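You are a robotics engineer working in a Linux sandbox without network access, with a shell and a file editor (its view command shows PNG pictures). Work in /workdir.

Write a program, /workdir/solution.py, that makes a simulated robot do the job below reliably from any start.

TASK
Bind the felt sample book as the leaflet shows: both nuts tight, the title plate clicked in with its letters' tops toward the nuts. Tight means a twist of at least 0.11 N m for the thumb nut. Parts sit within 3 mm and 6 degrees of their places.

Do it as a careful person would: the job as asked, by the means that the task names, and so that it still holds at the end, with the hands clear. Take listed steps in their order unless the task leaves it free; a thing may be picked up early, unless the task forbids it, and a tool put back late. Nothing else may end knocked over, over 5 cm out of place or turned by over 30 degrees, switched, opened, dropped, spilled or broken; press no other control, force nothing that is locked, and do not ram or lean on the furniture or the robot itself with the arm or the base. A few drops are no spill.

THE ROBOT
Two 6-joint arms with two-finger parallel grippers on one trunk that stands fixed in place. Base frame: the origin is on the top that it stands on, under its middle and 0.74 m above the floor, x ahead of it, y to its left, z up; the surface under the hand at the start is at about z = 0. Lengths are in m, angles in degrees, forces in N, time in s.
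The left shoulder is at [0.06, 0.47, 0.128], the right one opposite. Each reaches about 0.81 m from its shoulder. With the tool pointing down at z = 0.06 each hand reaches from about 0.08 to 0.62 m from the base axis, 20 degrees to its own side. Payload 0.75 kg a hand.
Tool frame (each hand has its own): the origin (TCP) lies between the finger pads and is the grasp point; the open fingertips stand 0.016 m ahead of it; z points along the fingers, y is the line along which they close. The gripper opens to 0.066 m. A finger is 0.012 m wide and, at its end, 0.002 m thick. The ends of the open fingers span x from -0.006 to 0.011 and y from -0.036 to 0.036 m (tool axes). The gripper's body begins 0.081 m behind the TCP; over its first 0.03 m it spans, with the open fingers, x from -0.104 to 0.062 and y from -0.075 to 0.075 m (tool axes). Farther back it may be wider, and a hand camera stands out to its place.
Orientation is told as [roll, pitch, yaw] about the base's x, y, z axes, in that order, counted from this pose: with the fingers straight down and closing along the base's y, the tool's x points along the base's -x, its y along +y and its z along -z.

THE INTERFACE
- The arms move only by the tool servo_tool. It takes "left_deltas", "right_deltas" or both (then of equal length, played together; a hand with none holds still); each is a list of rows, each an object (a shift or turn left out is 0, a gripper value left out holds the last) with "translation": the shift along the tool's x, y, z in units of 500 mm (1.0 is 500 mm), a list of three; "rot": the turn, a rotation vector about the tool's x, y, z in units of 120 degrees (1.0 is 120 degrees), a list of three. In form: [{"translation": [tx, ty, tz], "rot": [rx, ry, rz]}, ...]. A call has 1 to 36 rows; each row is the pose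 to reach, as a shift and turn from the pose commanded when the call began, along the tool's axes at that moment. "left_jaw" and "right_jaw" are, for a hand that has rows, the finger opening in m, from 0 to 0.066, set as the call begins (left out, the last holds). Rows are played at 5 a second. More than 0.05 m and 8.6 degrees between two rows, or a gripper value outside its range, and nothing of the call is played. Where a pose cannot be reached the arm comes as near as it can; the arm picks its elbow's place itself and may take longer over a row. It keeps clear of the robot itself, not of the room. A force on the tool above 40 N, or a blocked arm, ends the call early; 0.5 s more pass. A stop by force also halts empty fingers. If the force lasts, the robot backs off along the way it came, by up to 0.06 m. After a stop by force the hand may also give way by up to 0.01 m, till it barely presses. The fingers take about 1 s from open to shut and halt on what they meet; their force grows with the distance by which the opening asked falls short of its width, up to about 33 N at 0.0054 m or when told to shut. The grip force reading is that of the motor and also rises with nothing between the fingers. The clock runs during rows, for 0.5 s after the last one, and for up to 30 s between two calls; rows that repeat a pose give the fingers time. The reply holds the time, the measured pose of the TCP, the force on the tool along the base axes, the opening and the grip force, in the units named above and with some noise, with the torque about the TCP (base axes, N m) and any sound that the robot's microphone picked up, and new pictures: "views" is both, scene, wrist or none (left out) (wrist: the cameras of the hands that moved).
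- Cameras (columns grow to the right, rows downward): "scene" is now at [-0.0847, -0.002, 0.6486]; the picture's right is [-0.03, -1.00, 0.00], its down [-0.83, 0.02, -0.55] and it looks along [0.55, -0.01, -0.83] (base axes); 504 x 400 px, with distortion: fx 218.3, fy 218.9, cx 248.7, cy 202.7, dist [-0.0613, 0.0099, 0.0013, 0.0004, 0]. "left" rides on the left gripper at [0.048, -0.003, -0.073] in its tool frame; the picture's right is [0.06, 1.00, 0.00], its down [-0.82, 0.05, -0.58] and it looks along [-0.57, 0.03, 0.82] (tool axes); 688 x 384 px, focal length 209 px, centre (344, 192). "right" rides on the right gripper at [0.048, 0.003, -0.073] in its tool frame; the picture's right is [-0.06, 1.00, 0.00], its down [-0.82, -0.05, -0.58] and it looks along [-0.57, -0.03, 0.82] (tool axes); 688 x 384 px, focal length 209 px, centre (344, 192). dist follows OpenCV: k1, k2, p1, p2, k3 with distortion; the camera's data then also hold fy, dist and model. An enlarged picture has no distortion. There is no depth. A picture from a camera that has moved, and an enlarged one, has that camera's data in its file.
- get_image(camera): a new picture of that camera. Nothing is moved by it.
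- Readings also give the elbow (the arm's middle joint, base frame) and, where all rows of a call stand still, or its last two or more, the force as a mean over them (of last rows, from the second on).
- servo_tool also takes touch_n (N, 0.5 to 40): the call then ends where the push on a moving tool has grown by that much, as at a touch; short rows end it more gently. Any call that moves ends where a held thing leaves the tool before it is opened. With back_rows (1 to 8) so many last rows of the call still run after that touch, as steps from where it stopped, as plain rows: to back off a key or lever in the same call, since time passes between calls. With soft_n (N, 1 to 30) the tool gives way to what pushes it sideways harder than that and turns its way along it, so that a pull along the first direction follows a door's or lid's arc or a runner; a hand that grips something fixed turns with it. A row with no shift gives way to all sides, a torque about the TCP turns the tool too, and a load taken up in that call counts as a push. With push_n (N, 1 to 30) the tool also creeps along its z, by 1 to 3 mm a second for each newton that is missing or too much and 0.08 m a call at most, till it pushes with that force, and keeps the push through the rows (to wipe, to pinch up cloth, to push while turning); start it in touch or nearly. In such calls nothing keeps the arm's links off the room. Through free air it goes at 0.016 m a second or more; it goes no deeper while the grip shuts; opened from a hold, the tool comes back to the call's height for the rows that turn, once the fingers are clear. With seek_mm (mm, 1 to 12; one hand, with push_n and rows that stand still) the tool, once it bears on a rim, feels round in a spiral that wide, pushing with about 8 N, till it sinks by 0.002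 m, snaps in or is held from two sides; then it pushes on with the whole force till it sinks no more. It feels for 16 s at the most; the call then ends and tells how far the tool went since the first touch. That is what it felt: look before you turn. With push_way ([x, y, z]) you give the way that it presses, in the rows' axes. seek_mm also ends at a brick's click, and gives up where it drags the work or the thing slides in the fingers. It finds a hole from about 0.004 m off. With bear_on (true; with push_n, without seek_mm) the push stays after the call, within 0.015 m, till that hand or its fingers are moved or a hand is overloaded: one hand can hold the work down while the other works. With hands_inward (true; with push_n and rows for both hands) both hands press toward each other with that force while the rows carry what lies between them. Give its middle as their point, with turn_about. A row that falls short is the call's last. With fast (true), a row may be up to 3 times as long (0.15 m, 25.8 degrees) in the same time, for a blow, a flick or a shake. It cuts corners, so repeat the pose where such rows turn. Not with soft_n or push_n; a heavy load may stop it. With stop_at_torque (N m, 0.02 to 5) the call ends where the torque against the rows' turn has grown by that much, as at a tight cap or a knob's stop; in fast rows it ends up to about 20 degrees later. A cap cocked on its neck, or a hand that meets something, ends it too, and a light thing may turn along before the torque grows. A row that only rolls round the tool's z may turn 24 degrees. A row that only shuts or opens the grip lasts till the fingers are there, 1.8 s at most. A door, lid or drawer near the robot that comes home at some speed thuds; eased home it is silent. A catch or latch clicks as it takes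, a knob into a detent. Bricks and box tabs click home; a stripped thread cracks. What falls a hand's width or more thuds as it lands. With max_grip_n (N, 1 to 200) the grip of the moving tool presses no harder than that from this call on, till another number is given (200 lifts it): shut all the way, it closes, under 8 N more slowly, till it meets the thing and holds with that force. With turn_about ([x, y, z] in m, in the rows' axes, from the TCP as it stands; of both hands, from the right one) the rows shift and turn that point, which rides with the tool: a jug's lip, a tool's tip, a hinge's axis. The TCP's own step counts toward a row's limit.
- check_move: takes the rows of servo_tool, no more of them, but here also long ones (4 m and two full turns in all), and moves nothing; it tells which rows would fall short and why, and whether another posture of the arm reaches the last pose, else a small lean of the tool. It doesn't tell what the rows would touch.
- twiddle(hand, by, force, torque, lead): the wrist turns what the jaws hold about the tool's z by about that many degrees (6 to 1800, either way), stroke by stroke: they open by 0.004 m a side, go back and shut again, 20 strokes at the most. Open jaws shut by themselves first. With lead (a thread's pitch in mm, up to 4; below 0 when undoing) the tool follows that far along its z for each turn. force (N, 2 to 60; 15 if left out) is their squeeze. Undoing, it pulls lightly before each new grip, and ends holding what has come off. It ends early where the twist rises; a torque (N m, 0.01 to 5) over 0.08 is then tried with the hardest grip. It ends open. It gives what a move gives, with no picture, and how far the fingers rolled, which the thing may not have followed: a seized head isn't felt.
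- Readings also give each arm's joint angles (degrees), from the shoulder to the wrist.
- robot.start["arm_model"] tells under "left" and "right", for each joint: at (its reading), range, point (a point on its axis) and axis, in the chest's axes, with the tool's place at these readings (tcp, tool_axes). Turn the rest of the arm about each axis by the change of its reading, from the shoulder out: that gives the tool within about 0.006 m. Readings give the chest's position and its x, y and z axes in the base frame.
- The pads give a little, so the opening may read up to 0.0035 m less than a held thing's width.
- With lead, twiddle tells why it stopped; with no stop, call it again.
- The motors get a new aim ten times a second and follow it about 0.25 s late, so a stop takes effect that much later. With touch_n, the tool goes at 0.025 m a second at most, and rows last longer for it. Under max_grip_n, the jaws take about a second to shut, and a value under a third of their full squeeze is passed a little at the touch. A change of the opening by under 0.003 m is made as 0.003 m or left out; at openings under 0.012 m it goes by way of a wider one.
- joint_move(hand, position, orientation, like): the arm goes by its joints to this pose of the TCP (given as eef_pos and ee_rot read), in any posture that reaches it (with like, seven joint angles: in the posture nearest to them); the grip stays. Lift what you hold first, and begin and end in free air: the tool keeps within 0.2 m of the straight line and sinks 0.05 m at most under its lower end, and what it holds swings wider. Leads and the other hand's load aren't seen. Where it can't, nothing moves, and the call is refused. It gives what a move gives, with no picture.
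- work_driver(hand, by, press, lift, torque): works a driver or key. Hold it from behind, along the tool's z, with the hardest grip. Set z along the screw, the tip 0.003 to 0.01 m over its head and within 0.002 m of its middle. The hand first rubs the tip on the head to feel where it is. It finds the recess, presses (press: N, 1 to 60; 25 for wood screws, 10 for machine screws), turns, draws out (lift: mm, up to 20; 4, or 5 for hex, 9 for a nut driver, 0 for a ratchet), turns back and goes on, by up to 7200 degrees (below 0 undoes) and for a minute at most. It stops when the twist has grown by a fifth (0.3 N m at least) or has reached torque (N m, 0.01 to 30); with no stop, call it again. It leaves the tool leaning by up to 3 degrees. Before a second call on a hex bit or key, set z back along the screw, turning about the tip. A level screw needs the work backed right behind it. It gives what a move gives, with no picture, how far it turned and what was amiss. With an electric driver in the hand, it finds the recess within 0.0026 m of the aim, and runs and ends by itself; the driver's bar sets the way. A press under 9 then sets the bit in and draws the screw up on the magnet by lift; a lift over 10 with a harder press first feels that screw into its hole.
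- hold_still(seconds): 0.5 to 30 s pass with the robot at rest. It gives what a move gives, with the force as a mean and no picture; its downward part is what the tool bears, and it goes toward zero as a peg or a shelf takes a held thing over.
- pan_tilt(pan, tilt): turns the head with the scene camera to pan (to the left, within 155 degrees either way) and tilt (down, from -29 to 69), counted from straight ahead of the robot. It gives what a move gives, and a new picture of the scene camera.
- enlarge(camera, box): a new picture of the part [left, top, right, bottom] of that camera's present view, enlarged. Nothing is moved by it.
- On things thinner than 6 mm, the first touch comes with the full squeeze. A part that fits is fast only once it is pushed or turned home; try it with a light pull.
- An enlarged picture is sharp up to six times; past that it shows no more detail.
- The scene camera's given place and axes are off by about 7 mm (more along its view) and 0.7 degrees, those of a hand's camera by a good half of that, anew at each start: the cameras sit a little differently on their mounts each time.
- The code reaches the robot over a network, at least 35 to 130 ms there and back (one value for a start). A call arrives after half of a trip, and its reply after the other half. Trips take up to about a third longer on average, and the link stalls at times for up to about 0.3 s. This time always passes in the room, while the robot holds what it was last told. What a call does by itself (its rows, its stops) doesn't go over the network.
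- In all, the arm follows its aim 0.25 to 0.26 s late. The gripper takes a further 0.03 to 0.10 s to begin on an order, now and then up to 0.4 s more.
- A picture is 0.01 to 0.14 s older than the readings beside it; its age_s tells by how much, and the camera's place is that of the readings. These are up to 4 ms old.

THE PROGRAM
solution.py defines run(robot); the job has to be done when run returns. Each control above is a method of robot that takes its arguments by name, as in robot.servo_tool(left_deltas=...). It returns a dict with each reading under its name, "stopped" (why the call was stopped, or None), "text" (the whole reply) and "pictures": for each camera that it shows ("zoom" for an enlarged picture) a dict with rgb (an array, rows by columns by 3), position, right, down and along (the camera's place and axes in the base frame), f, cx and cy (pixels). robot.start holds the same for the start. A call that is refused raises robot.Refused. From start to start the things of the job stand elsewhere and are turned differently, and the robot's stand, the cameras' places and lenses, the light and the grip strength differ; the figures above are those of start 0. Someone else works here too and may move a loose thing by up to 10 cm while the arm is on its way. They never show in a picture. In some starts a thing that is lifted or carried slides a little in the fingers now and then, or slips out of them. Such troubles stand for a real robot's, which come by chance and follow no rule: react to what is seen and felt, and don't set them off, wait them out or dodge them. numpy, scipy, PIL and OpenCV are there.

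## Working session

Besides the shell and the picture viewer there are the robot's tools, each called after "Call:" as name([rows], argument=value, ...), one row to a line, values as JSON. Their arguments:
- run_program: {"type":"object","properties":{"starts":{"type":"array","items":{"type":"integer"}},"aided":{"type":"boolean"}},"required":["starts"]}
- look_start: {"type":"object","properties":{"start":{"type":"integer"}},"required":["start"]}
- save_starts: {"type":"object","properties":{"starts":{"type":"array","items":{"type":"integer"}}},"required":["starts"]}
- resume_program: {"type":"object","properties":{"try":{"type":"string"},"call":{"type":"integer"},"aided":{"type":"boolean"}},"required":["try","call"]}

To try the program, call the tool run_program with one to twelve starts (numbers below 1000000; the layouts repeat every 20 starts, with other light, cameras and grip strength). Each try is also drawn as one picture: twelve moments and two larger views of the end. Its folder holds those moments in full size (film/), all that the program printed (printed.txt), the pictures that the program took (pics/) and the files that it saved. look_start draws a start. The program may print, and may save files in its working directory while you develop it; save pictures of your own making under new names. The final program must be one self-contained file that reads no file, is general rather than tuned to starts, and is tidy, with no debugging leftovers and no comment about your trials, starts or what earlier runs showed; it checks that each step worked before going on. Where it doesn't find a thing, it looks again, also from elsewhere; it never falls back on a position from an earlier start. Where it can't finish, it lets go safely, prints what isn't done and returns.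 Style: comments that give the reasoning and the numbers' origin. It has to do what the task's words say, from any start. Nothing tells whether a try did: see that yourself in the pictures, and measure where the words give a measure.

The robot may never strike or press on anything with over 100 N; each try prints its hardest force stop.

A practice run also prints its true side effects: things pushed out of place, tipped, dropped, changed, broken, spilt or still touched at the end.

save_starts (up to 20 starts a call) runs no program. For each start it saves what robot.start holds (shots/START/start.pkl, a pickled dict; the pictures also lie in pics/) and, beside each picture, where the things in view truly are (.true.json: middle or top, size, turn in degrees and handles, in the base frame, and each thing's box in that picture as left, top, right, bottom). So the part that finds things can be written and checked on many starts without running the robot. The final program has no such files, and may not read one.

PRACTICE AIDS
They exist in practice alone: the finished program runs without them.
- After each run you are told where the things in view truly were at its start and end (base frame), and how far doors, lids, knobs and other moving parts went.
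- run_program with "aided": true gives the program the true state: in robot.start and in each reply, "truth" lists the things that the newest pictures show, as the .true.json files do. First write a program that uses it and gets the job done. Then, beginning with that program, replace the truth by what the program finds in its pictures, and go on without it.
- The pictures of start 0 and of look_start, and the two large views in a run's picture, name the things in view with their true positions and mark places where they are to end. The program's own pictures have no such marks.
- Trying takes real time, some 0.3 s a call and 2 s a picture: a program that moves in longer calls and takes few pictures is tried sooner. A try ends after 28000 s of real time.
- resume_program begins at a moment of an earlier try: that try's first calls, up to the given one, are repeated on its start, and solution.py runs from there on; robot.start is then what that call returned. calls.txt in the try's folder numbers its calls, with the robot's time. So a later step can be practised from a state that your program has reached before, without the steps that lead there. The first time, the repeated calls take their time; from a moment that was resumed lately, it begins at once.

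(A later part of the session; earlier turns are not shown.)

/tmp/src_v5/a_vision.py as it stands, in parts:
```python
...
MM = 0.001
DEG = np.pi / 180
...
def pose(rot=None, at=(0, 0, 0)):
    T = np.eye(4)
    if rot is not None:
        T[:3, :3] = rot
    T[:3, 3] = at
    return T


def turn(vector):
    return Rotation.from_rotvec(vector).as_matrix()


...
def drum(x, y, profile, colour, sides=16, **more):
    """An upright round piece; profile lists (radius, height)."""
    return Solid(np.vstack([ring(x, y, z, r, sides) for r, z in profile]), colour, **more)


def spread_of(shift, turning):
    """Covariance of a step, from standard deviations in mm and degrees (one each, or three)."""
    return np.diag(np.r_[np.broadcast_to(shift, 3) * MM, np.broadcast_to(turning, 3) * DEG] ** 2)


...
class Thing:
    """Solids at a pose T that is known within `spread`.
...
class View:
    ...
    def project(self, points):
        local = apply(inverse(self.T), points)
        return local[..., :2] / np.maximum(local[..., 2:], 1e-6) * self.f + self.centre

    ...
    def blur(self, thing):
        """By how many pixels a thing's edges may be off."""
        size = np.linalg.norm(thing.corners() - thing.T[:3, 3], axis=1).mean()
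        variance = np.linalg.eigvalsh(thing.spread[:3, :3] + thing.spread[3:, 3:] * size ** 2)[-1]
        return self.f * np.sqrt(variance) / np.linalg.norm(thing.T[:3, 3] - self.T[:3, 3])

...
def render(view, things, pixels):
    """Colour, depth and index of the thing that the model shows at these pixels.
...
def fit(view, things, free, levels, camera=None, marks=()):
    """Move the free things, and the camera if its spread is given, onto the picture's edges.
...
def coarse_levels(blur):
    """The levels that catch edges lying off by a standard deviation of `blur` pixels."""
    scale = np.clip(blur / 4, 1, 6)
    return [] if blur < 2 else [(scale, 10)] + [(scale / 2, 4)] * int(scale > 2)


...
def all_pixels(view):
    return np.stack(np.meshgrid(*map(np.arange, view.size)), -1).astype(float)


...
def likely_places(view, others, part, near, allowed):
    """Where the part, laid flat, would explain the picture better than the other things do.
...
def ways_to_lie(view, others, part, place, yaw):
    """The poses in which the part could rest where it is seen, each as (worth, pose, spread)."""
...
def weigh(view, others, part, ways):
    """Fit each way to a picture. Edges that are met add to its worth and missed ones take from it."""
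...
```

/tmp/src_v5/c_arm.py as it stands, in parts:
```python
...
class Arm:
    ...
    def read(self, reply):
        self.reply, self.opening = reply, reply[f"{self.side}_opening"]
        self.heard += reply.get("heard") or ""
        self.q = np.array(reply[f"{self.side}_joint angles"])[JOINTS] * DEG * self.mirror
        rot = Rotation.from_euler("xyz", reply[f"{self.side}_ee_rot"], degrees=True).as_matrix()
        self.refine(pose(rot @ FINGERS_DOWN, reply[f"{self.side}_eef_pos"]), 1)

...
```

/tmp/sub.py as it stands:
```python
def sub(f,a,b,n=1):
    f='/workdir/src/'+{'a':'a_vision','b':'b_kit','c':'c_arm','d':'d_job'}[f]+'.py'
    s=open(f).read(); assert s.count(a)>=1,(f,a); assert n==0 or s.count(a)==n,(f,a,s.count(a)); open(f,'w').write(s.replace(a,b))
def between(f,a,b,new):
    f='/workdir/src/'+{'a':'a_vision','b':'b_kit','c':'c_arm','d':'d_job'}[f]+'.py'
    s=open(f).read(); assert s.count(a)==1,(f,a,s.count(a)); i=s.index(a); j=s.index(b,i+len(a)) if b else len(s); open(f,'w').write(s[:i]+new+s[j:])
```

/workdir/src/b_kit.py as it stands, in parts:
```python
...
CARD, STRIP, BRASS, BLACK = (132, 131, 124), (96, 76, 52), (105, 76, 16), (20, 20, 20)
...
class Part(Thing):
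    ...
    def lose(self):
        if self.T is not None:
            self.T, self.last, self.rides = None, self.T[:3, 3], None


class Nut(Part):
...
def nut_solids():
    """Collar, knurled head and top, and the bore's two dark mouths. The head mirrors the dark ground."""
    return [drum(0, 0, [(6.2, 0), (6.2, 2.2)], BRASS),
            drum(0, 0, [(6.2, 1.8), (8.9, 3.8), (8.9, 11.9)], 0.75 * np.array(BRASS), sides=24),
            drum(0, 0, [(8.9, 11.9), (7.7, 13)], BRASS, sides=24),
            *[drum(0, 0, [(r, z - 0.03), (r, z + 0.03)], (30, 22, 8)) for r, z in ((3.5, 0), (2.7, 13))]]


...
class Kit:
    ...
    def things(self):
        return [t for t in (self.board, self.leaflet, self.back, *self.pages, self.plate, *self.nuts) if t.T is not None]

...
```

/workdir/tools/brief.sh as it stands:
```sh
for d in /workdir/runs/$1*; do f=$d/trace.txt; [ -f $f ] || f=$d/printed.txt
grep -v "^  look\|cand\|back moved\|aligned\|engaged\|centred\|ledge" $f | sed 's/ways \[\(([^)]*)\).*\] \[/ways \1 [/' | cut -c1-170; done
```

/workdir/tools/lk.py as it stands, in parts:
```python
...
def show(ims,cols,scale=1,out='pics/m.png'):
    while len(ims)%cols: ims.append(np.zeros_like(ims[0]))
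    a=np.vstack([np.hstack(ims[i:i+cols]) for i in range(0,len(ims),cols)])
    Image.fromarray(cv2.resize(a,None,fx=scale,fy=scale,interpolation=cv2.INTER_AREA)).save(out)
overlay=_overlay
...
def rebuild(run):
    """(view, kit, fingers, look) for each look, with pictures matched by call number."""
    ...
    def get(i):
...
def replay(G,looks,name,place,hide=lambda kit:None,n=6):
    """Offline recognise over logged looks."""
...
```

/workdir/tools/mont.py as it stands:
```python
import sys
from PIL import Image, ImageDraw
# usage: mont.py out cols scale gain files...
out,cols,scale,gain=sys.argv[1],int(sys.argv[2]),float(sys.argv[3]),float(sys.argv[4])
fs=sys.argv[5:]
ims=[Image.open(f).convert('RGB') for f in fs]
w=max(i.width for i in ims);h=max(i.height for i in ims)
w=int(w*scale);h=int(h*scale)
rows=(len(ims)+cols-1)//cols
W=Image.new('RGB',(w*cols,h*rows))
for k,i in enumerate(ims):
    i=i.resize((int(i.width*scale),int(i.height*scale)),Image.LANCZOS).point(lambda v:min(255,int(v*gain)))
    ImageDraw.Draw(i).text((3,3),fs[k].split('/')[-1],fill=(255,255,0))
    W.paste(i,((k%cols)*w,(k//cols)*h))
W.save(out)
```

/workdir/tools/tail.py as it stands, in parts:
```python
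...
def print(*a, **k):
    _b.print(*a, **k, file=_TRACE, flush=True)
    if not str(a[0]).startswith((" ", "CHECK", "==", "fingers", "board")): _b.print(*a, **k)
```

```bash
cd /workdir && sh tools/brief.sh 046_start19 | sed -n '/== thumb nut/,$p' | head -70
```

```text
== thumb nut
  shut 0.0164 [   4.95    1.77    8.38 1000.  ]
   beside [ 7.67 12.24 15.9   1.67 -0.49 -0.13] [-3.6, -4.7, -1.9]
   seen [ 0.27 -0.3  -3.55  1.19 -0.56  4.72] [3.2, 4.9, 1.8]
  lies True 0.94 [-0.31 -0.01 -1.3   0.19 -0.72 -0.01]
CHECKPOINT 538 nut on
   friction [-0.   -0.01 -0.01 -0.04  0.01  0.01] [-0.01 -0.09  0.15 -0.31  0.05  0.19]
   stroke nut -3.9 miss [ 0.49  1.24 -0.03] went [2.65 1.01 1.2 ] 0.0158 [0.05 0.04 0.06 0.02]
   dry [-0.2  -1.51 -3.75]
   dry [ 0.29 -0.8  -4.1 ]
   stroke nut -4.9 miss [-0.75 -0.63 -2.36] went [-1.22  1.68 -1.51] 0.0158 [0.02 0.03 0.06 0.04 0.03 0.03 0.04 0.04 0.06]
   stroke nut -5.7 miss [-1.14 -0.63 -1.1 ] went [-1.36  0.91 -1.11] 0.0158 [ 0.05  0.04  0.05  0.06 -0.    0.    0.02  0.01  0.07]
   stroke nut -6.3 miss [-0.35 -1.18 -0.71] went [-1.24 -0.37 -1.29] 0.0158 [0.05 0.03 0.05 0.05 0.03 0.03 0.07 0.02 0.02]
   stroke nut -6.8 miss [ 0.05 -0.16  0.16] went [-1.27  0.24 -1.3 ] 0.0158 [ 0.02  0.04  0.01  0.03  0.02  0.02  0.03  0.02 -0.01]
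thumb nut: it is not on its post
  nest [ 4.8   0.44  0.41  9.44  0.36  0.1   4.62 -1.43  4.56  9.26 -1.51  4.25]
thumb nut: it is not where it was
  nest [ 5.12  0.8  -0.05 10.65  0.69 -0.21  4.88 -1.43  4.61 10.41 -1.54  4.44]
  lies True 0.93 [ 0.1  -0.33  2.52  0.94  0.13  0.08]
CHECKPOINT 640 nut on
   friction [ 0.    0.01  0.   -0.02 -0.01  0.03] [-0.01 -0.09  0.16 -0.3   0.04  0.19]
   dry [-1.76 -0.52 -4.36]
   stroke nut -7.5 miss [-0.05 -0.43 -2.12] went [ 0.66 -0.22 -1.11] 0.0158 [0.05 0.06 0.03 0.04 0.03 0.06 0.05 0.05 0.02]
   dry [-0.29 -0.88 -3.57]
   stroke nut -8.6 miss [ 0.23 -0.7  -0.88] went [ 1.16  0.35 -1.02] 0.0158 [ 0.05  0.06  0.07 -0.    0.01  0.05  0.03  0.03  0.04]
   stroke nut -9.0 miss [-0.44  0.51  0.  ] went [-1.2   0.6  -1.11] 0.0158 [-0.    0.02  0.05  0.01 -0.    0.05  0.05  0.05  0.04]
   stroke nut -9.1 miss [-0.54 -0.42  0.97] went [-1.42 -0.21 -0.6 ] 0.0158 [ 0.06 -0.02  0.03  0.07  0.05  0.04  0.06  0.05  0.18]
   stroke nut -8.8 miss [0.2  0.34 1.23] went [ 1.49 -1.45 -0.08] 0.0162 [-0.06  0.24]
   stroke nut -9.0 miss [-1.11  0.92  1.66] went [ 3.63 -2.65 -0.4 ] 0.0147 [0.09 0.04 0.14 0.13]
   stroke nut -10.7 miss [-0.21 -0.66 -1.65] went [ 1.64 -0.35 -0.49] 0.0168 [0.21]
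CHECKPOINT 740 thumb nut
== thumb nut
  shut 0.0168 [   3.38   -4.26    7.7  1000.  ]
   beside [  3.97 -11.     9.87  -1.47  -0.3   -0.34] [-0.8, 0.7, -1.7]
   beside [  4.83 -11.13  10.6   -0.42  -0.    -0.04] [-0.2, -1.0, -1.3]
   seen [-0.61 -1.26 -2.93 -0.64  1.95  6.65] [1.6, -3.6, 2.8]
  lies False 0.40 [-0.01 -0.05  0.75  0.08 -0.04  0.  ]
thumb nut: it does not lie in its seat
  ways (41, 26) [341.16  22.68  54.01]
  ways (68, 23) [341.1   21.    50.48]
  nest [-0.36  6.67 -0.06 17.41  5.48  3.36 -0.83 -0.55  0.26 16.95 -1.74  3.69]
thumb nut: it is not where it was
  ways (39, 33) [336.88  14.32  51.56]
  ways (62, 23) [341.18  21.66  50.16]
  nest [-0.44  6.51  0.13 17.32  5.32  3.22 -0.91 -0.71  0.45 16.86 -1.89  3.54]
thumb nut: it is not where it was
  ways (35, 26) [342.07  21.32  50.47]
  ways (70, 23) [341.27  21.71  49.59]
  nest [-0.17  6.5   0.09 17.31  5.36  3.11 -0.62 -0.6   0.62 16.86 -1.75  3.63]
thumb nut: it is not where it was
  ways (62, 23) [341.03  21.24  50.68]
  nest [-0.51  6.82  0.06 17.58  5.6   3.21 -1.   -0.53  0.39 17.09 -1.75  3.54]
thumb nut: it is not where it was
  ways (23, 26) [341.99  21.47  49.68]
  ways (52, 23) [341.35  21.69  49.07]
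  nest [-0.46  6.75  0.1  17.33  5.56  3.27 -0.93 -0.48  0.25 16.86 -1.67  3.43]
thumb nut: it is not where it was
  ways (63, 22) [341.    21.23  51.01]
  nest [-0.49  6.66  0.04 17.42  5.46  3.2  -0.96 -0.62  0.38 16.94 -1.82  3.55]
thumb nut: it is not where it was
  ways (23, 37) [336.7   13.99  53.46]
  ways (58, 23) [341.38  21.23  50.01]
  nest [-0.48  6.61  0.28 17.27  5.43  3.41 -0.95 -0.6   0.42 16.8  -1.78  3.55]
thumb nut: it is not where it was
  ways (37, 35) [336.79  14.23  51.84]
  ways (17, 69) [339.    24.62  51.77]
  ways (16, 80) [330.13  21.45  55.58]
  ways (23, 55) [344.89  26.66  54.14]
  ways (8, 179) [338.94  13.28  59.02]
  ways (18, 86) [367.39 -26.36  22.17]
```

```bash
cd /workdir && f=runs/046_start19/printed.txt; n=$(grep -n "CHECKPOINT 538" $f | cut -d: -f1); sed -n "$n,+42p" $f | cut -c1-200; sh tools/brief.sh 046_start19 | sed -n '/== pink/,/== spacer 5/p'
```

```text
CHECKPOINT 538 nut on
  look 104 call 540 right blur 1.0 met 0.77 of 339 back cover:17/49 thumb nut:45/46 thumb nut:0/0
  look 105 call 543 right blur 0.5 met 0.85 of 472 back cover:15/42 thumb nut:41/44 thumb nut:0/0
  look 106 call 546 right blur 0.5 met 0.70 of 456 back cover:44/50 thumb nut:36/45 thumb nut:0/0
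  look 107 call 549 right blur 0.4 met 0.83 of 434 back cover:10/26 thumb nut:31/36 thumb nut:0/0
   friction [-0.   -0.01 -0.01 -0.04  0.01  0.01] [-0.01 -0.09  0.15 -0.31  0.05  0.19]
  look 108 call 551 right blur 0.4 met 0.78 of 327 back cover:24/46 thumb nut:43/45 thumb nut:0/0
   stroke nut -3.9 miss [ 0.49  1.24 -0.03] went [2.65 1.01 1.2 ] 0.0158 [0.05 0.04 0.06 0.02]
  look 109 call 561 right blur 0.5 met 0.57 of 356 back cover:18/59 thumb nut:48/56 thumb nut:0/0
   dry [-0.2  -1.51 -3.75]
  look 110 call 565 right blur 0.4 met 0.69 of 338 back cover:23/62 thumb nut:48/58 thumb nut:0/0
   dry [ 0.29 -0.8  -4.1 ]
  look 111 call 569 right blur 0.4 met 0.73 of 329 back cover:29/60 thumb nut:50/57 thumb nut:0/0
   stroke nut -4.9 miss [-0.75 -0.63 -2.36] went [-1.22  1.68 -1.51] 0.0158 [0.02 0.03 0.06 0.04 0.03 0.03 0.04 0.04 0.06]
  look 112 call 583 right blur 0.3 met 0.68 of 347 back cover:21/60 thumb nut:48/57 thumb nut:0/0
   stroke nut -5.7 miss [-1.14 -0.63 -1.1 ] went [-1.36  0.91 -1.11] 0.0158 [ 0.05  0.04  0.05  0.06 -0.    0.    0.02  0.01  0.07]
  look 113 call 597 right blur 0.3 met 0.66 of 335 back cover:24/56 thumb nut:47/56 thumb nut:0/0
   stroke nut -6.3 miss [-0.35 -1.18 -0.71] went [-1.24 -0.37 -1.29] 0.0158 [0.05 0.03 0.05 0.05 0.03 0.03 0.07 0.02 0.02]
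  look 114 call 611 right blur 0.4 met 0.60 of 353 back cover:18/63 thumb nut:48/56 thumb nut:0/0
   stroke nut -6.8 miss [ 0.05 -0.16  0.16] went [-1.27  0.24 -1.3 ] 0.0158 [ 0.02  0.04  0.01  0.03  0.02  0.02  0.03  0.02 -0.01]
  look 115 call 625 right blur 0.3 met 0.38 of 359 back cover:2/66 thumb nut:11/59 thumb nut:0/0
thumb nut: it is not on its post
  look 116 call 630 right blur 1.3 met 0.90 of 575 back cover:37/69 thumb nut:70/84 thumb nut:0/0
  look 117 call 631 right blur 0.7 met 0.95 of 574 back cover:64/70 thumb nut:67/80 thumb nut:0/0
  nest [ 4.8   0.44  0.41  9.44  0.36  0.1   4.62 -1.43  4.56  9.26 -1.51  4.25]
  look 118 call 633 right blur 0.9 met 0.98 of 521 back cover:1/1 thumb nut:61/66 thumb nut:3/6
thumb nut: it is not where it was
  look 119 call 638 right blur 1.4 met 0.95 of 524 back cover:13/13 thumb nut:68/80 thumb nut:0/0
  look 120 call 639 right blur 0.7 met 0.96 of 521 back cover:14/14 thumb nut:69/81 thumb nut:0/0
  nest [ 5.12  0.8  -0.05 10.65  0.69 -0.21  4.88 -1.43  4.61 10.41 -1.54  4.44]
  look 121 call 640 right blur 0.6 met 0.95 of 520 back cover:14/14 thumb nut:68/82 thumb nut:0/0
  lies True 0.93 [ 0.1  -0.33  2.52  0.94  0.13  0.08]
CHECKPOINT 640 nut on
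  look 122 call 642 right blur 0.8 met 0.84 of 357 back cover:17/52 thumb nut:41/47 thumb nut:0/0
  look 123 call 645 right blur 0.5 met 0.93 of 452 back cover:24/26 thumb nut:34/40 thumb nut:0/0
  look 124 call 648 right blur 0.4 met 0.93 of 402 back cover:6/6 thumb nut:40/47 thumb nut:0/0
  look 125 call 651 right blur 0.3 met 0.85 of 429 back cover:0/26 thumb nut:30/34 thumb nut:0/0
   friction [ 0.    0.01  0.   -0.02 -0.01  0.03] [-0.01 -0.09  0.16 -0.3   0.04  0.19]
  look 126 call 653 right blur 0.3 met 0.86 of 333 back cover:16/49 thumb nut:41/44 thumb nut:0/0
   dry [-1.76 -0.52 -4.36]
  look 127 call 658 right blur 0.5 met 0.82 of 355 back cover:20/62 thumb nut:44/56 thumb nut:0/0
   stroke nut -7.5 miss [-0.05 -0.43 -2.12] went [ 0.66 -0.22 -1.11] 0.0158 [0.05 0.06 0.03 0.04 0.03 0.06 0.05 0.05 0.02]
  look 128 call 672 right blur 0.4 met 0.81 of 347 back cover:16/60 thumb nut:46/55 thumb nut:0/0
== pink leaf
  shut 0.0508 [ -17.95   -4.53    0.89 1000.  ]
   beside [-12.95   0.06   7.15  -0.26  -0.26   0.2 ] [0.8, -1.0, -1.0]
  STOPPED 284 servo_tool stopped in row 3 (left hand): the held thing left the tool; the commanded pose is now the measured one
pink leaf: stopped in row 3 (left hand): the held thing left the tool; the commanded pose is now the measured one
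  ways (156, 0) [335.77 -14.9   37.47]
  nest [-0.81 -0.39  3.15 -1.29 -0.44 -0.6  -0.81 -0.2   3.22 -1.29 -0.25 -0.53]
pink leaf: it is not where it was
  ways (156, 1) [335.61 -14.59  37.92]
  nest [-0.63 -0.15  3.17 -0.97 -0.19 -0.03 -0.65  0.01  4.44 -0.98 -0.02  1.25]
pink leaf: it is not where it was
  ways (156, 1) [335.67 -14.57  38.31]
  nest [-0.57 -0.02  3.24 -0.81 -0.05  0.53 -0.59  0.1   4.47 -0.83  0.08  1.76]
pink leaf: it is not where it was
  ways (148, 1) [335.74 -14.58  37.61]
  nest [-0.52 -0.14  3.56 -0.84 -0.19  0.16 -0.53  0.01  4.7  -0.85 -0.03  1.3 ]
pink leaf: it is not where it was
  ways (162, 1) [335.48 -14.67  38.68]
  nest [-0.66 -0.09  3.49 -0.92 -0.13  0.11 -0.67  0.04  4.57 -0.93  0.    1.2 ]
pink leaf: it is not where it was
  ways (146, 1) [335.8  -14.58  37.64]
  nest [-0.57  0.1   3.13 -0.72  0.08  0.66 -0.59  0.19  4.49 -0.74  0.16  2.02]
pink leaf: it is not where it was
  ways (144, 1) [335.79 -14.66  37.62]
  nest [-0.58  0.05  3.46 -0.78  0.02  0.85 -0.6   0.16  4.93 -0.8   0.13  2.33]
  shut 0.0527 [ -18.02    2.87    4.46 1000.  ]
  nest [4.75 2.08 3.46 3.39 1.98 8.71 4.75 2.62 3.91 3.38 2.51 9.16]
pink leaf: no grip reaches it
  ways (144, 2) [339.79 -13.65  42.33]
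  nest [5.   1.93 2.47 3.24 1.77 8.72 4.99 2.6  3.36 3.23 2.45 9.62]
  lies True 0.97 [ 0.01  0.2  -0.67 -0.26  0.65  0.23]
CHECKPOINT 412 pink leaf
== spacer 5
```

```bash
cd /workdir && f=runs/046_start70/printed.txt; n=$(grep -n "no grip reaches it" $f | head -1 | cut -d: -f1); sed -n "$((n-3)),+100p" $f | grep -v "back moved\|aligned\|engaged" | cut -c1-170
```

```text
  look 76 call 468 left blur 0.5 met 0.92 of 407 back cover:0/0 thumb nut:34/41 thumb nut:35/52
CHECKPOINT 468 thumb nut
== thumb nut
thumb nut: no grip reaches it
  look 77 call 473 left blur 1.0 met 0.98 of 205 back cover:0/0 thumb nut:0/0
  candidate [521.44  10.79  20.  ] 5.11561
  look 78 call 475 left blur 2.3 met 0.95 of 229 back cover:0/0 thumb nut:0/0
  ways [(36, 143), (29, 143), (22, 37), (19, 144), (15, 77)] [524.45   5.11  16.82]
  look 79 call 477 left blur 2.8 met 0.93 of 323 back cover:0/0 thumb nut:0/0
  ways [(70, 144), (63, 144), (54, 144), (49, 36)] [524.19   5.35  17.25]
  look 80 call 479 left blur 2.9 met 0.95 of 252 back cover:0/0 thumb nut:0/0
  ways [(87, 144), (84, 144), (76, 144), (76, 36)] [524.1    4.15  16.61]
  look 81 call 481 left blur 3.0 met 0.43 of 171 back cover:0/0 thumb nut:0/0
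  ways [(115, 141), (113, 142), (105, 142)] [525.33   4.18  15.78]
  look 82 call 484 right blur 2.0 met 0.83 of 369 back cover:0/0 thumb nut:0/0 thumb nut:36/47
  shut 0.0169 [  -4.64    1.96   11.68 1000.  ]
thumb nut: it lay tipped and has been turned
  look 83 call 499 right blur 1.2 met 0.99 of 368 back cover:3/3 thumb nut:0/0
  candidate [ 355.63 -122.72   20.  ] 5.7492094
  look 84 call 501 right blur 2.5 met 0.83 of 87 back cover:0/0 thumb nut:0/0
  ways [(85, 0)] [ 353.91 -123.35   12.86]
  look 85 call 503 right blur 0.7 met 0.97 of 276 back cover:0/0 thumb nut:0/0 thumb nut:37/41
  shut 0.0158 [   2.48    2.93    5.2  1000.  ]
  look 86 call 509 right blur 1.6 met 0.88 of 411 back cover:9/32 thumb nut:0/0 thumb nut:42/62
   beside [ 5.71 10.31  4.62  0.93 -0.62 -0.34] [3.5, 5.8, 0.6]
  look 87 call 519 right blur 1.2 met 0.87 of 363 back cover:7/25 thumb nut:0/0 thumb nut:47/71
   seen [-0.23 -0.67 -2.85 -0.58 -0.27 -3.4 ] [-0.6, -1.5, -1.4]
  look 88 call 522 right blur 1.1 met 0.79 of 403 back cover:6/24 thumb nut:0/0 thumb nut:23/80
  lies False 0.77 [-0.2   0.06 -0.94 -0.09 -0.3   0.01]
CHECKPOINT 522 nut on
  look 89 call 525 left blur 1.0 met 0.89 of 411 back cover:7/13 thumb nut:16/19 thumb nut:12/47
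  look 90 call 528 left blur 0.5 met 0.85 of 486 back cover:30/48 thumb nut:48/55 thumb nut:14/45
  look 91 call 531 left blur 0.4 met 0.90 of 467 back cover:5/20 thumb nut:0/0 thumb nut:16/38
  look 92 call 534 left blur 0.4 met 0.87 of 393 back cover:34/37 thumb nut:10/16 thumb nut:14/44
   friction [-0.02 -0.   -0.02 -0.   -0.01  0.01] [-0.95 -0.37 -0.04  0.11 -0.25  0.02]
  look 93 call 536 left blur 0.3 met 0.91 of 411 back cover:11/13 thumb nut:16/20 thumb nut:16/47
   stroke nut -5.3 miss [ 0.03 -0.45  2.53] went [-0.52  0.34 -0.01] 0.0165 [ 0.04  0.02  0.03  0.03  0.01 -0.03  0.01  0.01  0.05]
  look 94 call 551 left blur 0.5 met 0.84 of 406 back cover:16/16 thumb nut:5/20 thumb nut:11/51
thumb nut: it is not on its post
  look 95 call 556 left blur 1.3 met 0.88 of 536 back cover:0/0 thumb nut:66/79 thumb nut:12/49
  look 96 call 557 left blur 0.7 met 0.87 of 566 back cover:39/60 thumb nut:63/76 thumb nut:17/50
  nest [-0.78 -0.06  0.28  0.48 -0.07 -0.15 -0.78 -0.57  0.32  0.48 -0.58 -0.11]
  look 97 call 558 left blur 0.7 met 0.87 of 592 back cover:40/60 thumb nut:65/80 thumb nut:9/50
  lies False 0.64 [ 0.02  0.03 -0.48 -0.08  0.03 -0.01]
CHECKPOINT 558 nut on
  look 98 call 560 left blur 0.8 met 0.90 of 421 back cover:10/14 thumb nut:21/25 thumb nut:14/44
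  look 99 call 563 left blur 0.4 met 0.89 of 444 back cover:3/3 thumb nut:51/54 thumb nut:14/46
  look 100 call 566 left blur 0.4 met 0.95 of 441 back cover:0/0 thumb nut:0/0 thumb nut:15/34
  look 101 call 569 left blur 0.4 met 0.83 of 392 back cover:36/38 thumb nut:18/18 thumb nut:9/46
   friction [-0.01 -0.    0.03  0.01  0.01 -0.02] [-0.97 -0.33 -0.04  0.11 -0.25  0.04]
  look 102 call 571 left blur 0.3 met 0.92 of 412 back cover:11/14 thumb nut:17/20 thumb nut:14/41
   stroke nut -5.9 miss [0.63 0.26 1.8 ] went [-0.47  1.55 -0.9 ] 0.0156 [-0.01 -0.01 -0.    0.02  0.01  0.01 -0.   -0.   -0.03]
  look 103 call 586 left blur 0.5 met 0.82 of 394 back cover:15/16 thumb nut:4/21 thumb nut:10/50
thumb nut: it is not on its post
  look 104 call 591 left blur 1.3 met 0.86 of 604 back cover:39/62 thumb nut:62/77 thumb nut:9/51
  look 105 call 592 left blur 0.7 met 0.90 of 545 back cover:0/0 thumb nut:61/76 thumb nut:15/51
  nest [ 0.44 -0.76  0.04  0.39 -0.76  0.27  0.44 -0.74  0.07  0.39 -0.74  0.31]
  look 106 call 593 left blur 0.7 met 0.87 of 610 back cover:44/62 thumb nut:68/81 thumb nut:9/52
  lies False 0.64 [ 0.03  0.    0.07 -0.02  0.04 -0.01]
CHECKPOINT 593 nut on
  look 107 call 595 left blur 0.8 met 0.91 of 402 back cover:10/13 thumb nut:16/19 thumb nut:12/41
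  look 108 call 598 left blur 0.4 met 0.89 of 441 back cover:2/2 thumb nut:51/54 thumb nut:18/46
  look 109 call 601 left blur 0.4 met 0.94 of 442 back cover:0/0 thumb nut:0/0 thumb nut:15/34
  look 110 call 604 left blur 0.3 met 0.81 of 397 back cover:29/36 thumb nut:12/17 thumb nut:12/46
   friction [-0.04  0.01 -0.01  0.02 -0.01  0.02] [-0.96 -0.32 -0.04  0.11 -0.25  0.05]
  look 111 call 606 left blur 0.3 met 0.93 of 410 back cover:13/13 thumb nut:18/19 thumb nut:16/42
   stroke nut -5.9 miss [ 1.18 -0.63  1.68] went [-0.21  0.76  1.1 ] 0.0156 [0.02 0.01]
  look 112 call 614 left blur 0.5 met 0.84 of 382 back cover:15/15 thumb nut:5/18 thumb nut:9/48
thumb nut: it is not on its post
  look 113 call 619 left blur 1.3 met 0.90 of 541 back cover:0/0 thumb nut:63/75 thumb nut:13/50
  look 114 call 620 left blur 0.7 met 0.86 of 604 back cover:37/62 thumb nut:62/75 thumb nut:14/52
  nest [ 0.5  -1.07  0.2   0.64 -1.07 -0.2   0.5  -1.13  0.16  0.64 -1.13 -0.25]
  look 115 call 621 left blur 0.7 met 0.90 of 540 back cover:0/0 thumb nut:65/77 thumb nut:13/51
  lies False 0.53 [0.09 0.   1.41 0.08 0.16 0.  ]
thumb nut: it does not lie in its seat
  look 116 call 626 left blur 0.6 met 0.91 of 429 back cover:0/19 thumb nut:32/37
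  candidate [340.18  -8.83  20.  ] 5.3217154
  look 117 call 629 right blur 2.1 met 0.82 of 295 back cover:14/25 thumb nut:0/0
  ways [(38, 55), (28, 55), (23, 0), (23, 45), (22, 137), (21, 140), (15, 49), (14, 138)] [330.87  13.87  52.38]
  look 118 call 631 right blur 3.2 met 0.82 of 374 back cover:4/17 thumb nut:6/15
  ways [(9, 0), (9, 145), (7, 54), (7, 61), (5, 106), (5, 106), (4, 68), (4, 145)] [351.73  55.05  12.98]
  look 119 call 633 right blur 2.9 met 0.87 of 349 back cover:5/17 thumb nut:0/0
  ways [(14, 66), (4, 71), (4, 150), (1, 65), (1, 63), (1, 69), (-5, 51), (-5, 144)] [328.36   4.81  54.13]
  look 120 call 635 right blur 3.7 met 0.74 of 317 back cover:1/12 thumb nut:0/0
  ways [(14, 91), (12, 68), (6, 98), (4, 145), (3, 111), (2, 101), (1, 110), (1, 60)] [366.23  16.22  21.04]
  look 121 call 638 left blur 0.9 met 0.94 of 473 back cover:11/31 thumb nut:43/43
  candidate [327.25  -9.75  20.  ] 4.464281
  look 122 call 641 right blur 2.7 met 0.79 of 261 back cover:13/27 thumb nut:0/0
  ways [(33, 58), (21, 146), (21, 135), (20, 139), (17, 0), (17, 90), (17, 50), (14, 59)] [332.26  13.79  52.6 ]
  look 123 call 643 right blur 3.0 met 0.85 of 365 back cover:5/19 thumb nut:3/7
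  ways [(11, 141), (10, 55), (5, 143), (4, 110), (3, 149), (1, 110), (1, 101), (1, 63)] [351.02  51.78  26.76]
  look 124 call 645 right blur 2.6 met 0.86 of 376 back cover:4/15 thumb nut:0/0
  ways [(19, 102), (17, 152), (15, 64), (8, 150), (7, 69), (4, 65), (-1, 87), (-4, 67)] [330.99  -1.31  53.05]
  look 125 call 647 right blur 3.1 met 0.76 of 347 back cover:7/17 thumb nut:4/21
  ways [(17, 68), (7, 108), (6, 140), (3, 101), (3, 60), (1, 104), (0, 108), (0, 99)] [372.04  18.33  17.38]
  look 126 call 649 right blur 1.0 met 0.99 of 402 back cover:8/8 thumb nut:0/0
  candidate [327.25  26.75  20.  ] 4.1029634
```

```bash
cd /workdir && python tools/mont.py pics/m.png 3 0.62 1 runs/046_start70/look0{78,81,82,84,85,86,88,89,90,94,96,97}.jpg
```

```text
(no output)
```

View /workdir/pics/m.png

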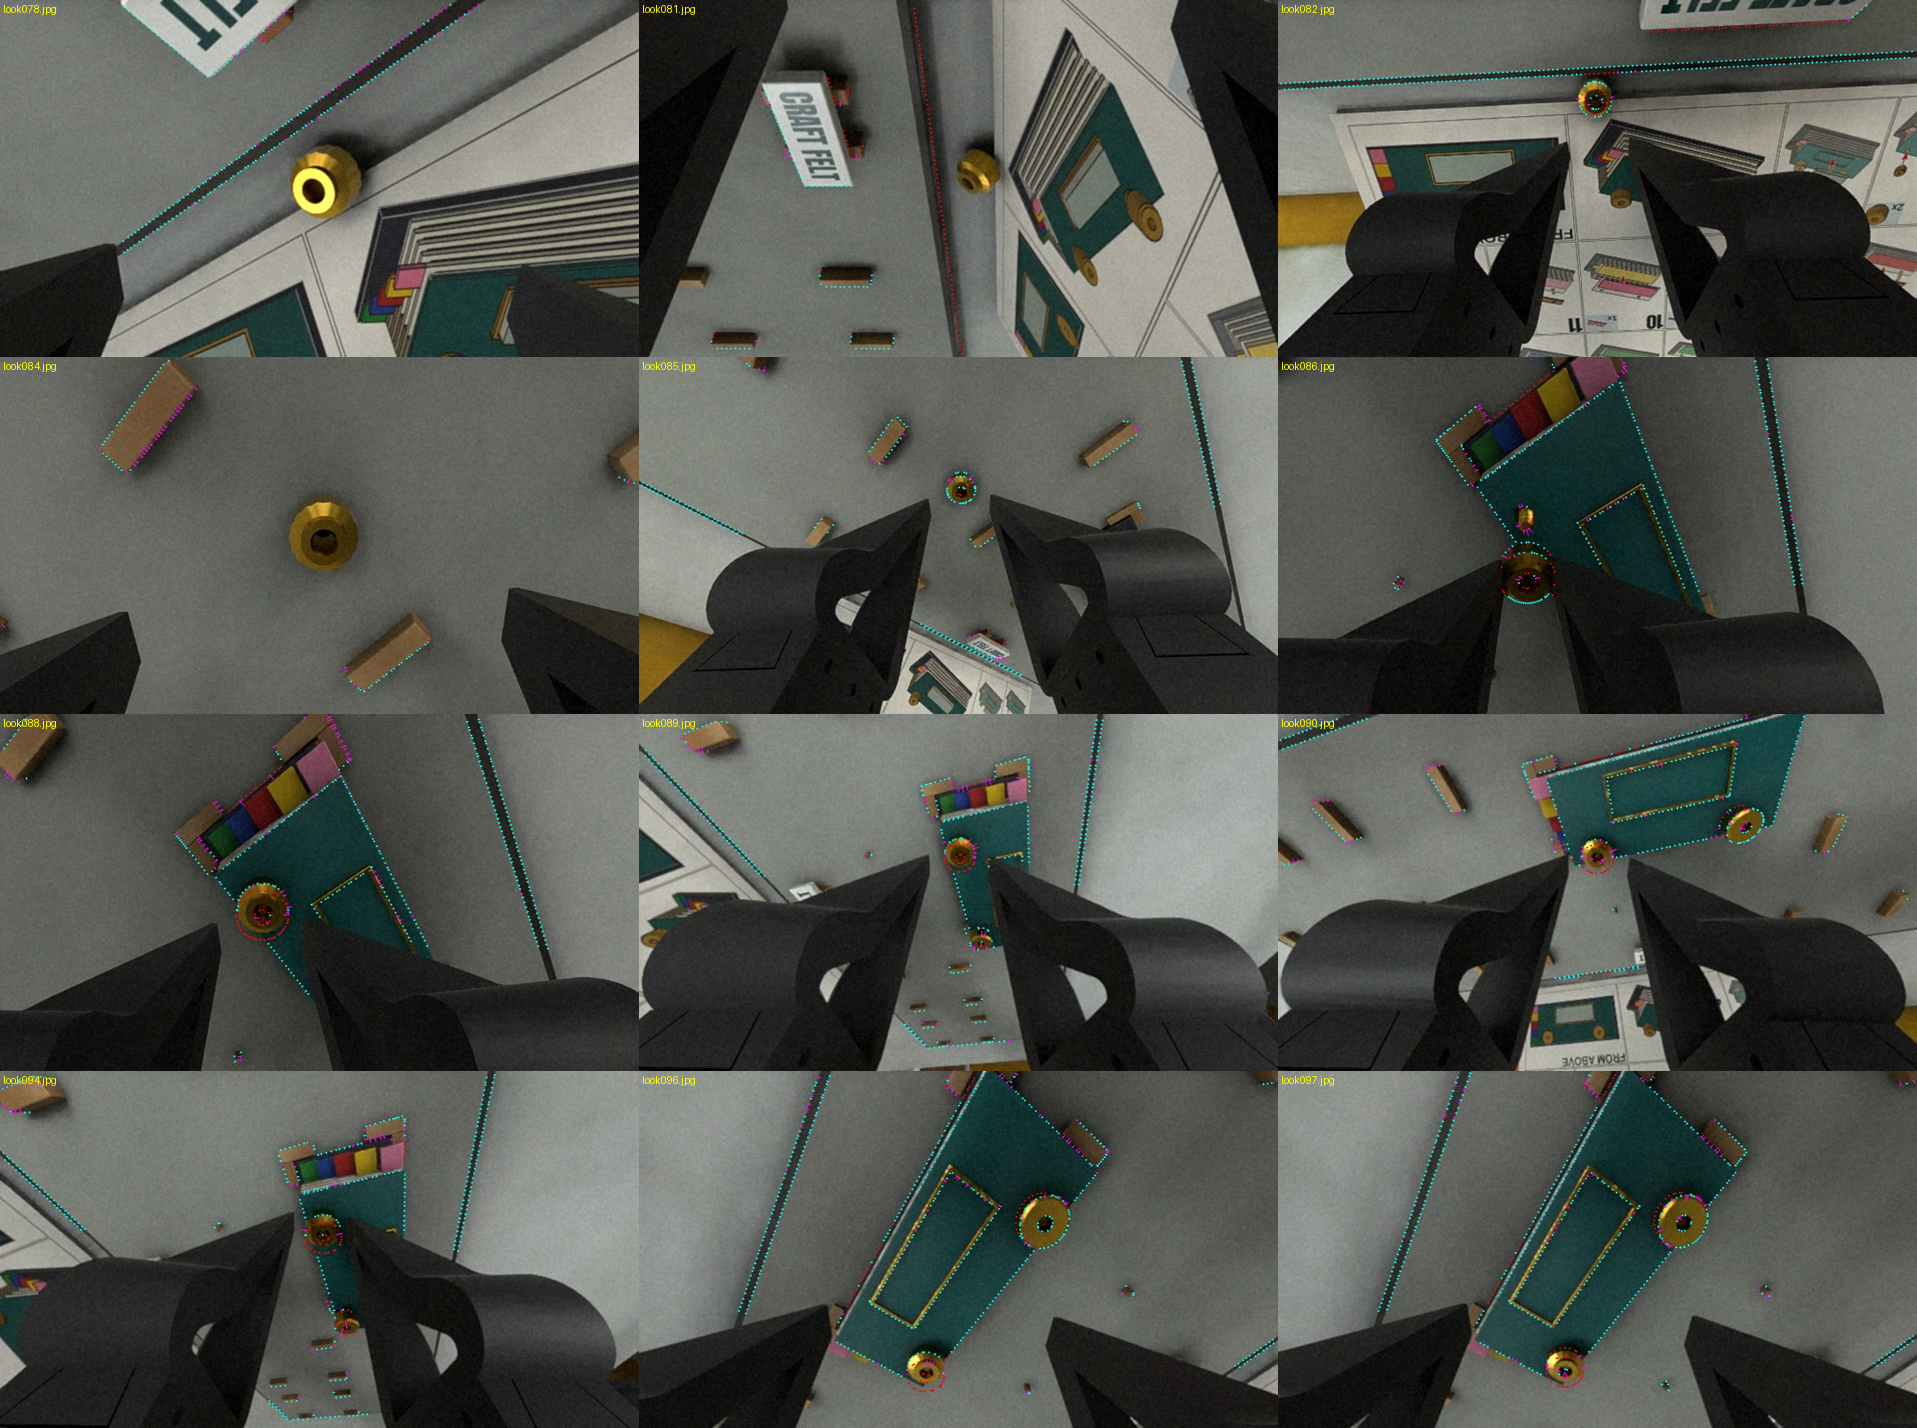

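```bash
cd /workdir && cat > /tmp/q.py <<'E'
exec(open('/workdir/tools/lk.py').read())
G=rebuild('046_start70'); get,L=G
ims=[]
for i,p in ((84,(353.9,-123.35)),(85,(353.9,-123.35))):
    v,kit,fg,l=get(i); nut=kit.nuts[1]; nut.T=None; others=kit.things()+[fg]
    for tilt,z in ((0,12.5),(np.pi,25.5)):
        t=Thing('n',nut.solids,pose(turn([tilt,0,0]),np.array([*p,z])*MM),spread_of([3,3,.2],.2))
        E,_=fit(v,others+[t],[t],coarse_levels(v.blur(t))+[(1.5,3),(1,3)])
        print(i,tilt,E.met.sum(),len(E.met),t.T[:3,3]/MM)
        c=v.project(t.T[:3,3]); h=60 if i==84 else 30
        S=400/(2*h); im=overlay(v,E,S=S,gain=2); x,y=(c*S).astype(int); ims.append(im[y-200:y+200,x-200:x+200])
    raw=cv2.resize(np.clip(v.rgb*2,0,255).astype('u1'),None,fx=S,fy=S,interpolation=cv2.INTER_CUBIC); ims.append(raw[y-200:y+200,x-200:x+200])
    m=render(v,others+[t],all_pixels(v))[0]; m=cv2.resize(np.nan_to_num(np.clip(m*2,0,255)).astype('u1'),None,fx=S,fy=S); ims.append(m[y-200:y+200,x-200:x+200])
show(ims,4)
replay(G,[84],'nut',np.array([355.6,-122.7,20])*MM,hide=lambda kit:kit.nuts[1].lose())
E
python /tmp/q.py
```

```text
84 0 92 108 [ 354.   -123.23   12.43]
84 3.141592653589793 44 105 [ 355.81 -121.13   25.51]
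85 0 38 42 [ 354.37 -123.46   12.47]
85 3.141592653589793 37 44 [ 355.21 -122.38   25.51]
  84 32 [(85, 0, 0)] [ 353.91 -123.36   20.97] 3.4s
```

View /workdir/pics/m.png

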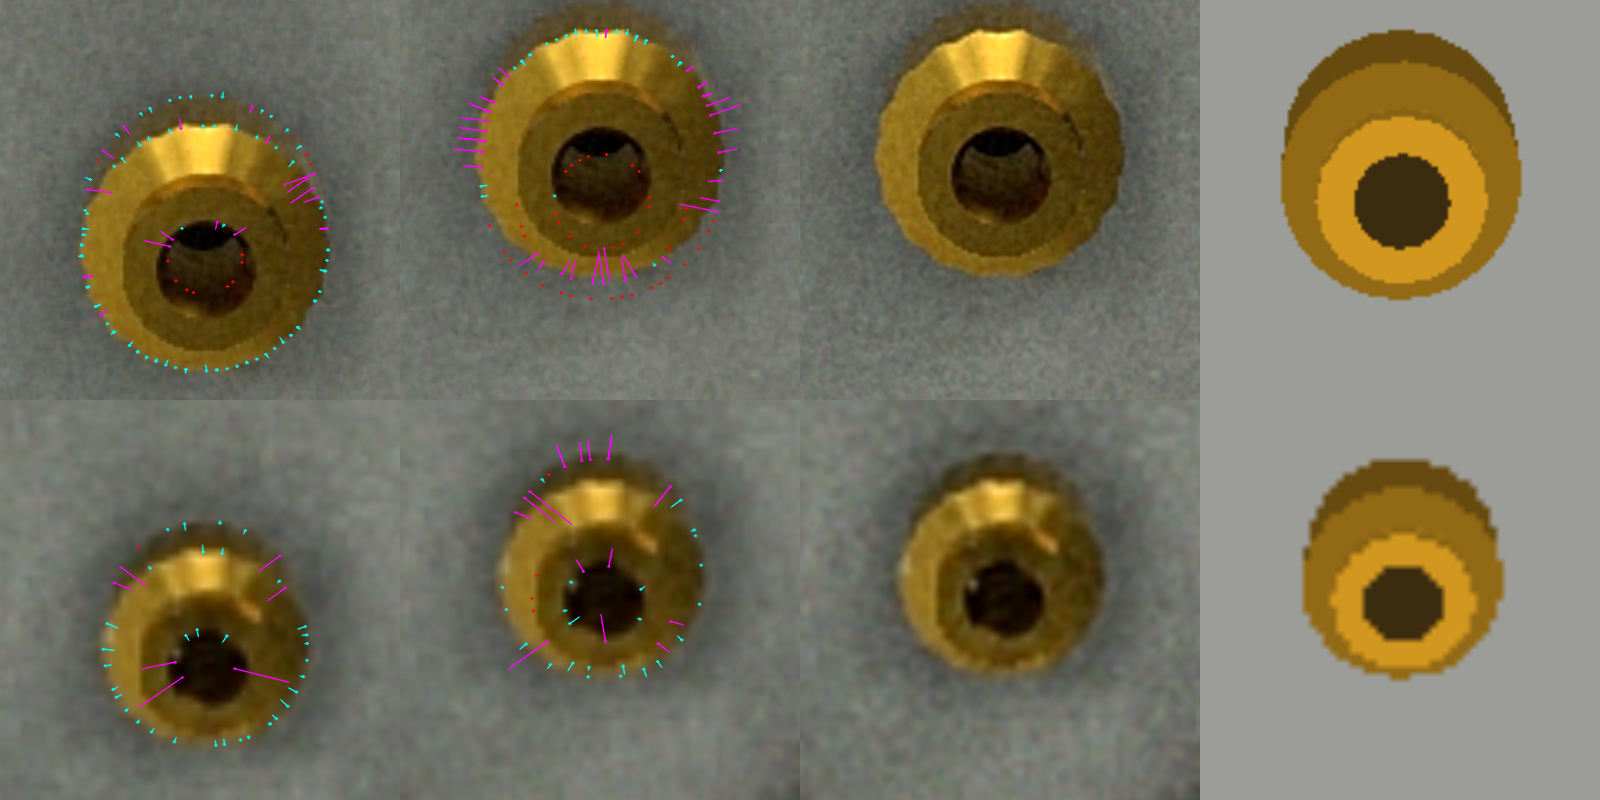

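```bash
cd /workdir && cat > /tmp/e.py <<'E'
exec(open('/tmp/sub.py').read())
between('b','def nut_solids():','def finger_solids','''def nut_solids():
    """Collar, cone, knurled head and top, and the bore's two dark mouths. The head mirrors the dark ground."""
    return [drum(0, 0, [(6.2, 0), (6.2, 2)], BRASS),
            drum(0, 0, [(6.2, 1.8), (8.9, 3.8)], BRASS, sides=24),
            drum(0, 0, [(8.9, 3.8), (8.9, 11.9)], 0.75 * np.array(BRASS), sides=24),
            drum(0, 0, [(8.9, 11.9), (7.7, 13)], BRASS, sides=24),
            *[drum(0, 0, [(r, z - 0.03), (r, z + 0.03)], (40, 28, 8)) for r, z in ((3.5, 0), (2.7, 13))]]


''')
E
python /tmp/e.py; cat > /tmp/q2.py <<'E'
exec(open('/workdir/tools/lk.py').read())
import re
for run in sorted(os.listdir('runs')):
    if run[:3] not in ('046','036','043'): continue
    t=open(f'runs/{run}/printed.txt').read().split('\n'); G=None; n=0
    for a,b in zip(t,t[1:]):
        if a.startswith('  look') and b.startswith('  ways') and re.search(r'ways \[\((\d+), 0\)',b):
            p=np.array(re.findall(r'\] \[(.*)\]',b)[0].split(),float); i=int(a.split()[1])
            if p[2]>14 or (i>12 and run[:3]=='046' and i!=84) or int(re.findall(r'\((\d+)',b)[0])>140: continue
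            G=G or rebuild(run); print(run,end='')
            def hide(kit):
                for u in kit.nuts:
                    if u.T is not None and np.linalg.norm(u.T[:2,3]/MM-p[:2])<10: u.T=None
            get,L=G; v,kit,fg,l=get(i); hide(kit); others=kit.things()+[fg]; part=Nut(np.eye(4))
            pl,yaw,_=likely_places(v,others,part,np.r_[p[:2],20]*MM,kit.within)[0]
            ways=weigh(v,others,part,ways_to_lie(v,others,part,pl,yaw))
            print('',i,[(int(w),int(np.arccos(T[2,2])/DEG)) for w,T,_ in ways[:6]])
E
python /tmp/q.py; python /tmp/q2.py
```

```text
84 0 111 131 [ 354.04 -123.2    12.35]
84 3.141592653589793 119 145 [ 354.51 -122.65   25.74]
85 0 45 50 [ 354.37 -123.42   12.45]
85 3.141592653589793 47 51 [ 355.02 -122.65   25.53]
  84 32 [(91, 0, 0), (91, 179, 0)] [ 353.93 -123.32   20.94] 3.0s
036_start27 51 [(144, 0)]
036_start27 90 [(95, 0)]
036_start28 68 [(107, 0)]
036_start28 72 [(119, 0)]
036_start28 92 [(130, 0)]
036_start32 52 [(117, 0)]
036_start32 74 [(128, 0)]
043_start50 5 [(126, 0)]
046_start14 5 [(136, 0)]
046_start14 7 [(111, 0), (99, 163)]
046_start17 5 [(125, 0)]
046_start17 7 [(126, 0)]
046_start18 5 [(131, 0)]
046_start18 7 [(118, 0)]
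046_start19 5 [(118, 0)]
046_start19 7 [(107, 0)]
046_start41 5 [(138, 0)]
046_start41 7 [(129, 0)]
046_start42 5 [(133, 0)]
046_start42 7 [(96, 0)]
046_start43 5 [(114, 0)]
046_start43 8 [(54, 0), (42, 54), (33, 54), (33, 134)]
046_start43 9 [(49, 0), (34, 179), (33, 53), (31, 57), (27, 137)]
046_start70 5 [(109, 0)]
046_start70 84 [(91, 0), (91, 179)]
```

```bash
cd /workdir && sed -i 's/^import re$/import re,inspect\nsrc=open("src\/a_vision.py").read(); i=src.index("def weigh"); exec(src[i:src.index("def clearance")].replace("- 25]","- 125]"))/; s/for w,T,_ in ways\[:6\]\])/for w,T,_ in ways[:4]],[int(w) for w,T,_ in ways if T[2,2]<-0.99][:1])/' /tmp/q2.py && python /tmp/q2.py; python tools/mont.py pics/m.png 2 0.7 1 runs/046_start43/look00{8,9}.jpg
```

```text
036_start27 51 [(144, 0), (26, 37), (26, 56)] []
036_start27 90 [(95, 0), (28, 157), (-15, 44), (-18, 136)] [-19]
036_start28 68 [(107, 0), (33, 179), (0, 87), (-13, 44)] [33]
036_start28 72 [(119, 0), (58, 179), (-5, 52)] [58]
036_start28 92 [(130, 0), (25, 53), (25, 55), (23, 179)] [23]
036_start32 52 [(117, 0), (30, 179), (27, 58), (26, 39)] [30]
036_start32 74 [(128, 0), (48, 179), (34, 47), (25, 46)] [48]
043_start50 5 [(126, 0), (21, 157)] []
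046_start14 5 [(136, 0), (39, 179), (31, 49), (30, 44)] [39]
046_start14 7 [(111, 0), (99, 163)] []
046_start17 5 [(125, 0), (9, 179), (4, 85)] [9]
046_start17 7 [(126, 0), (31, 158)] []
046_start18 5 [(131, 0), (69, 179), (35, 58), (29, 38)] [69]
046_start18 7 [(118, 0), (11, 179)] [11]
046_start19 5 [(118, 0)] []
046_start19 7 [(107, 0), (31, 56), (29, 179), (26, 79)] [29]
046_start41 5 [(138, 0), (35, 179), (29, 42), (26, 59)] [35]
046_start41 7 [(129, 0), (46, 179), (21, 56), (14, 113)] [46]
046_start42 5 [(133, 0), (66, 179), (39, 36), (26, 60)] [66]
046_start42 7 [(96, 0), (30, 179), (8, 158), (6, 122)] [30]
046_start43 5 [(114, 0), (46, 179), (4, 119), (-3, 85)] [46]
046_start43 8 [(54, 0), (42, 54), (33, 54), (33, 134)] [25]
046_start43 9 [(49, 0), (34, 179), (33, 53), (31, 57)] [34]
046_start70 5 [(109, 0), (17, 156), (7, 56), (-6, 179)] [-6]
046_start70 84 [(91, 0), (91, 179), (12, 144), (-5, 144)] [91]
```

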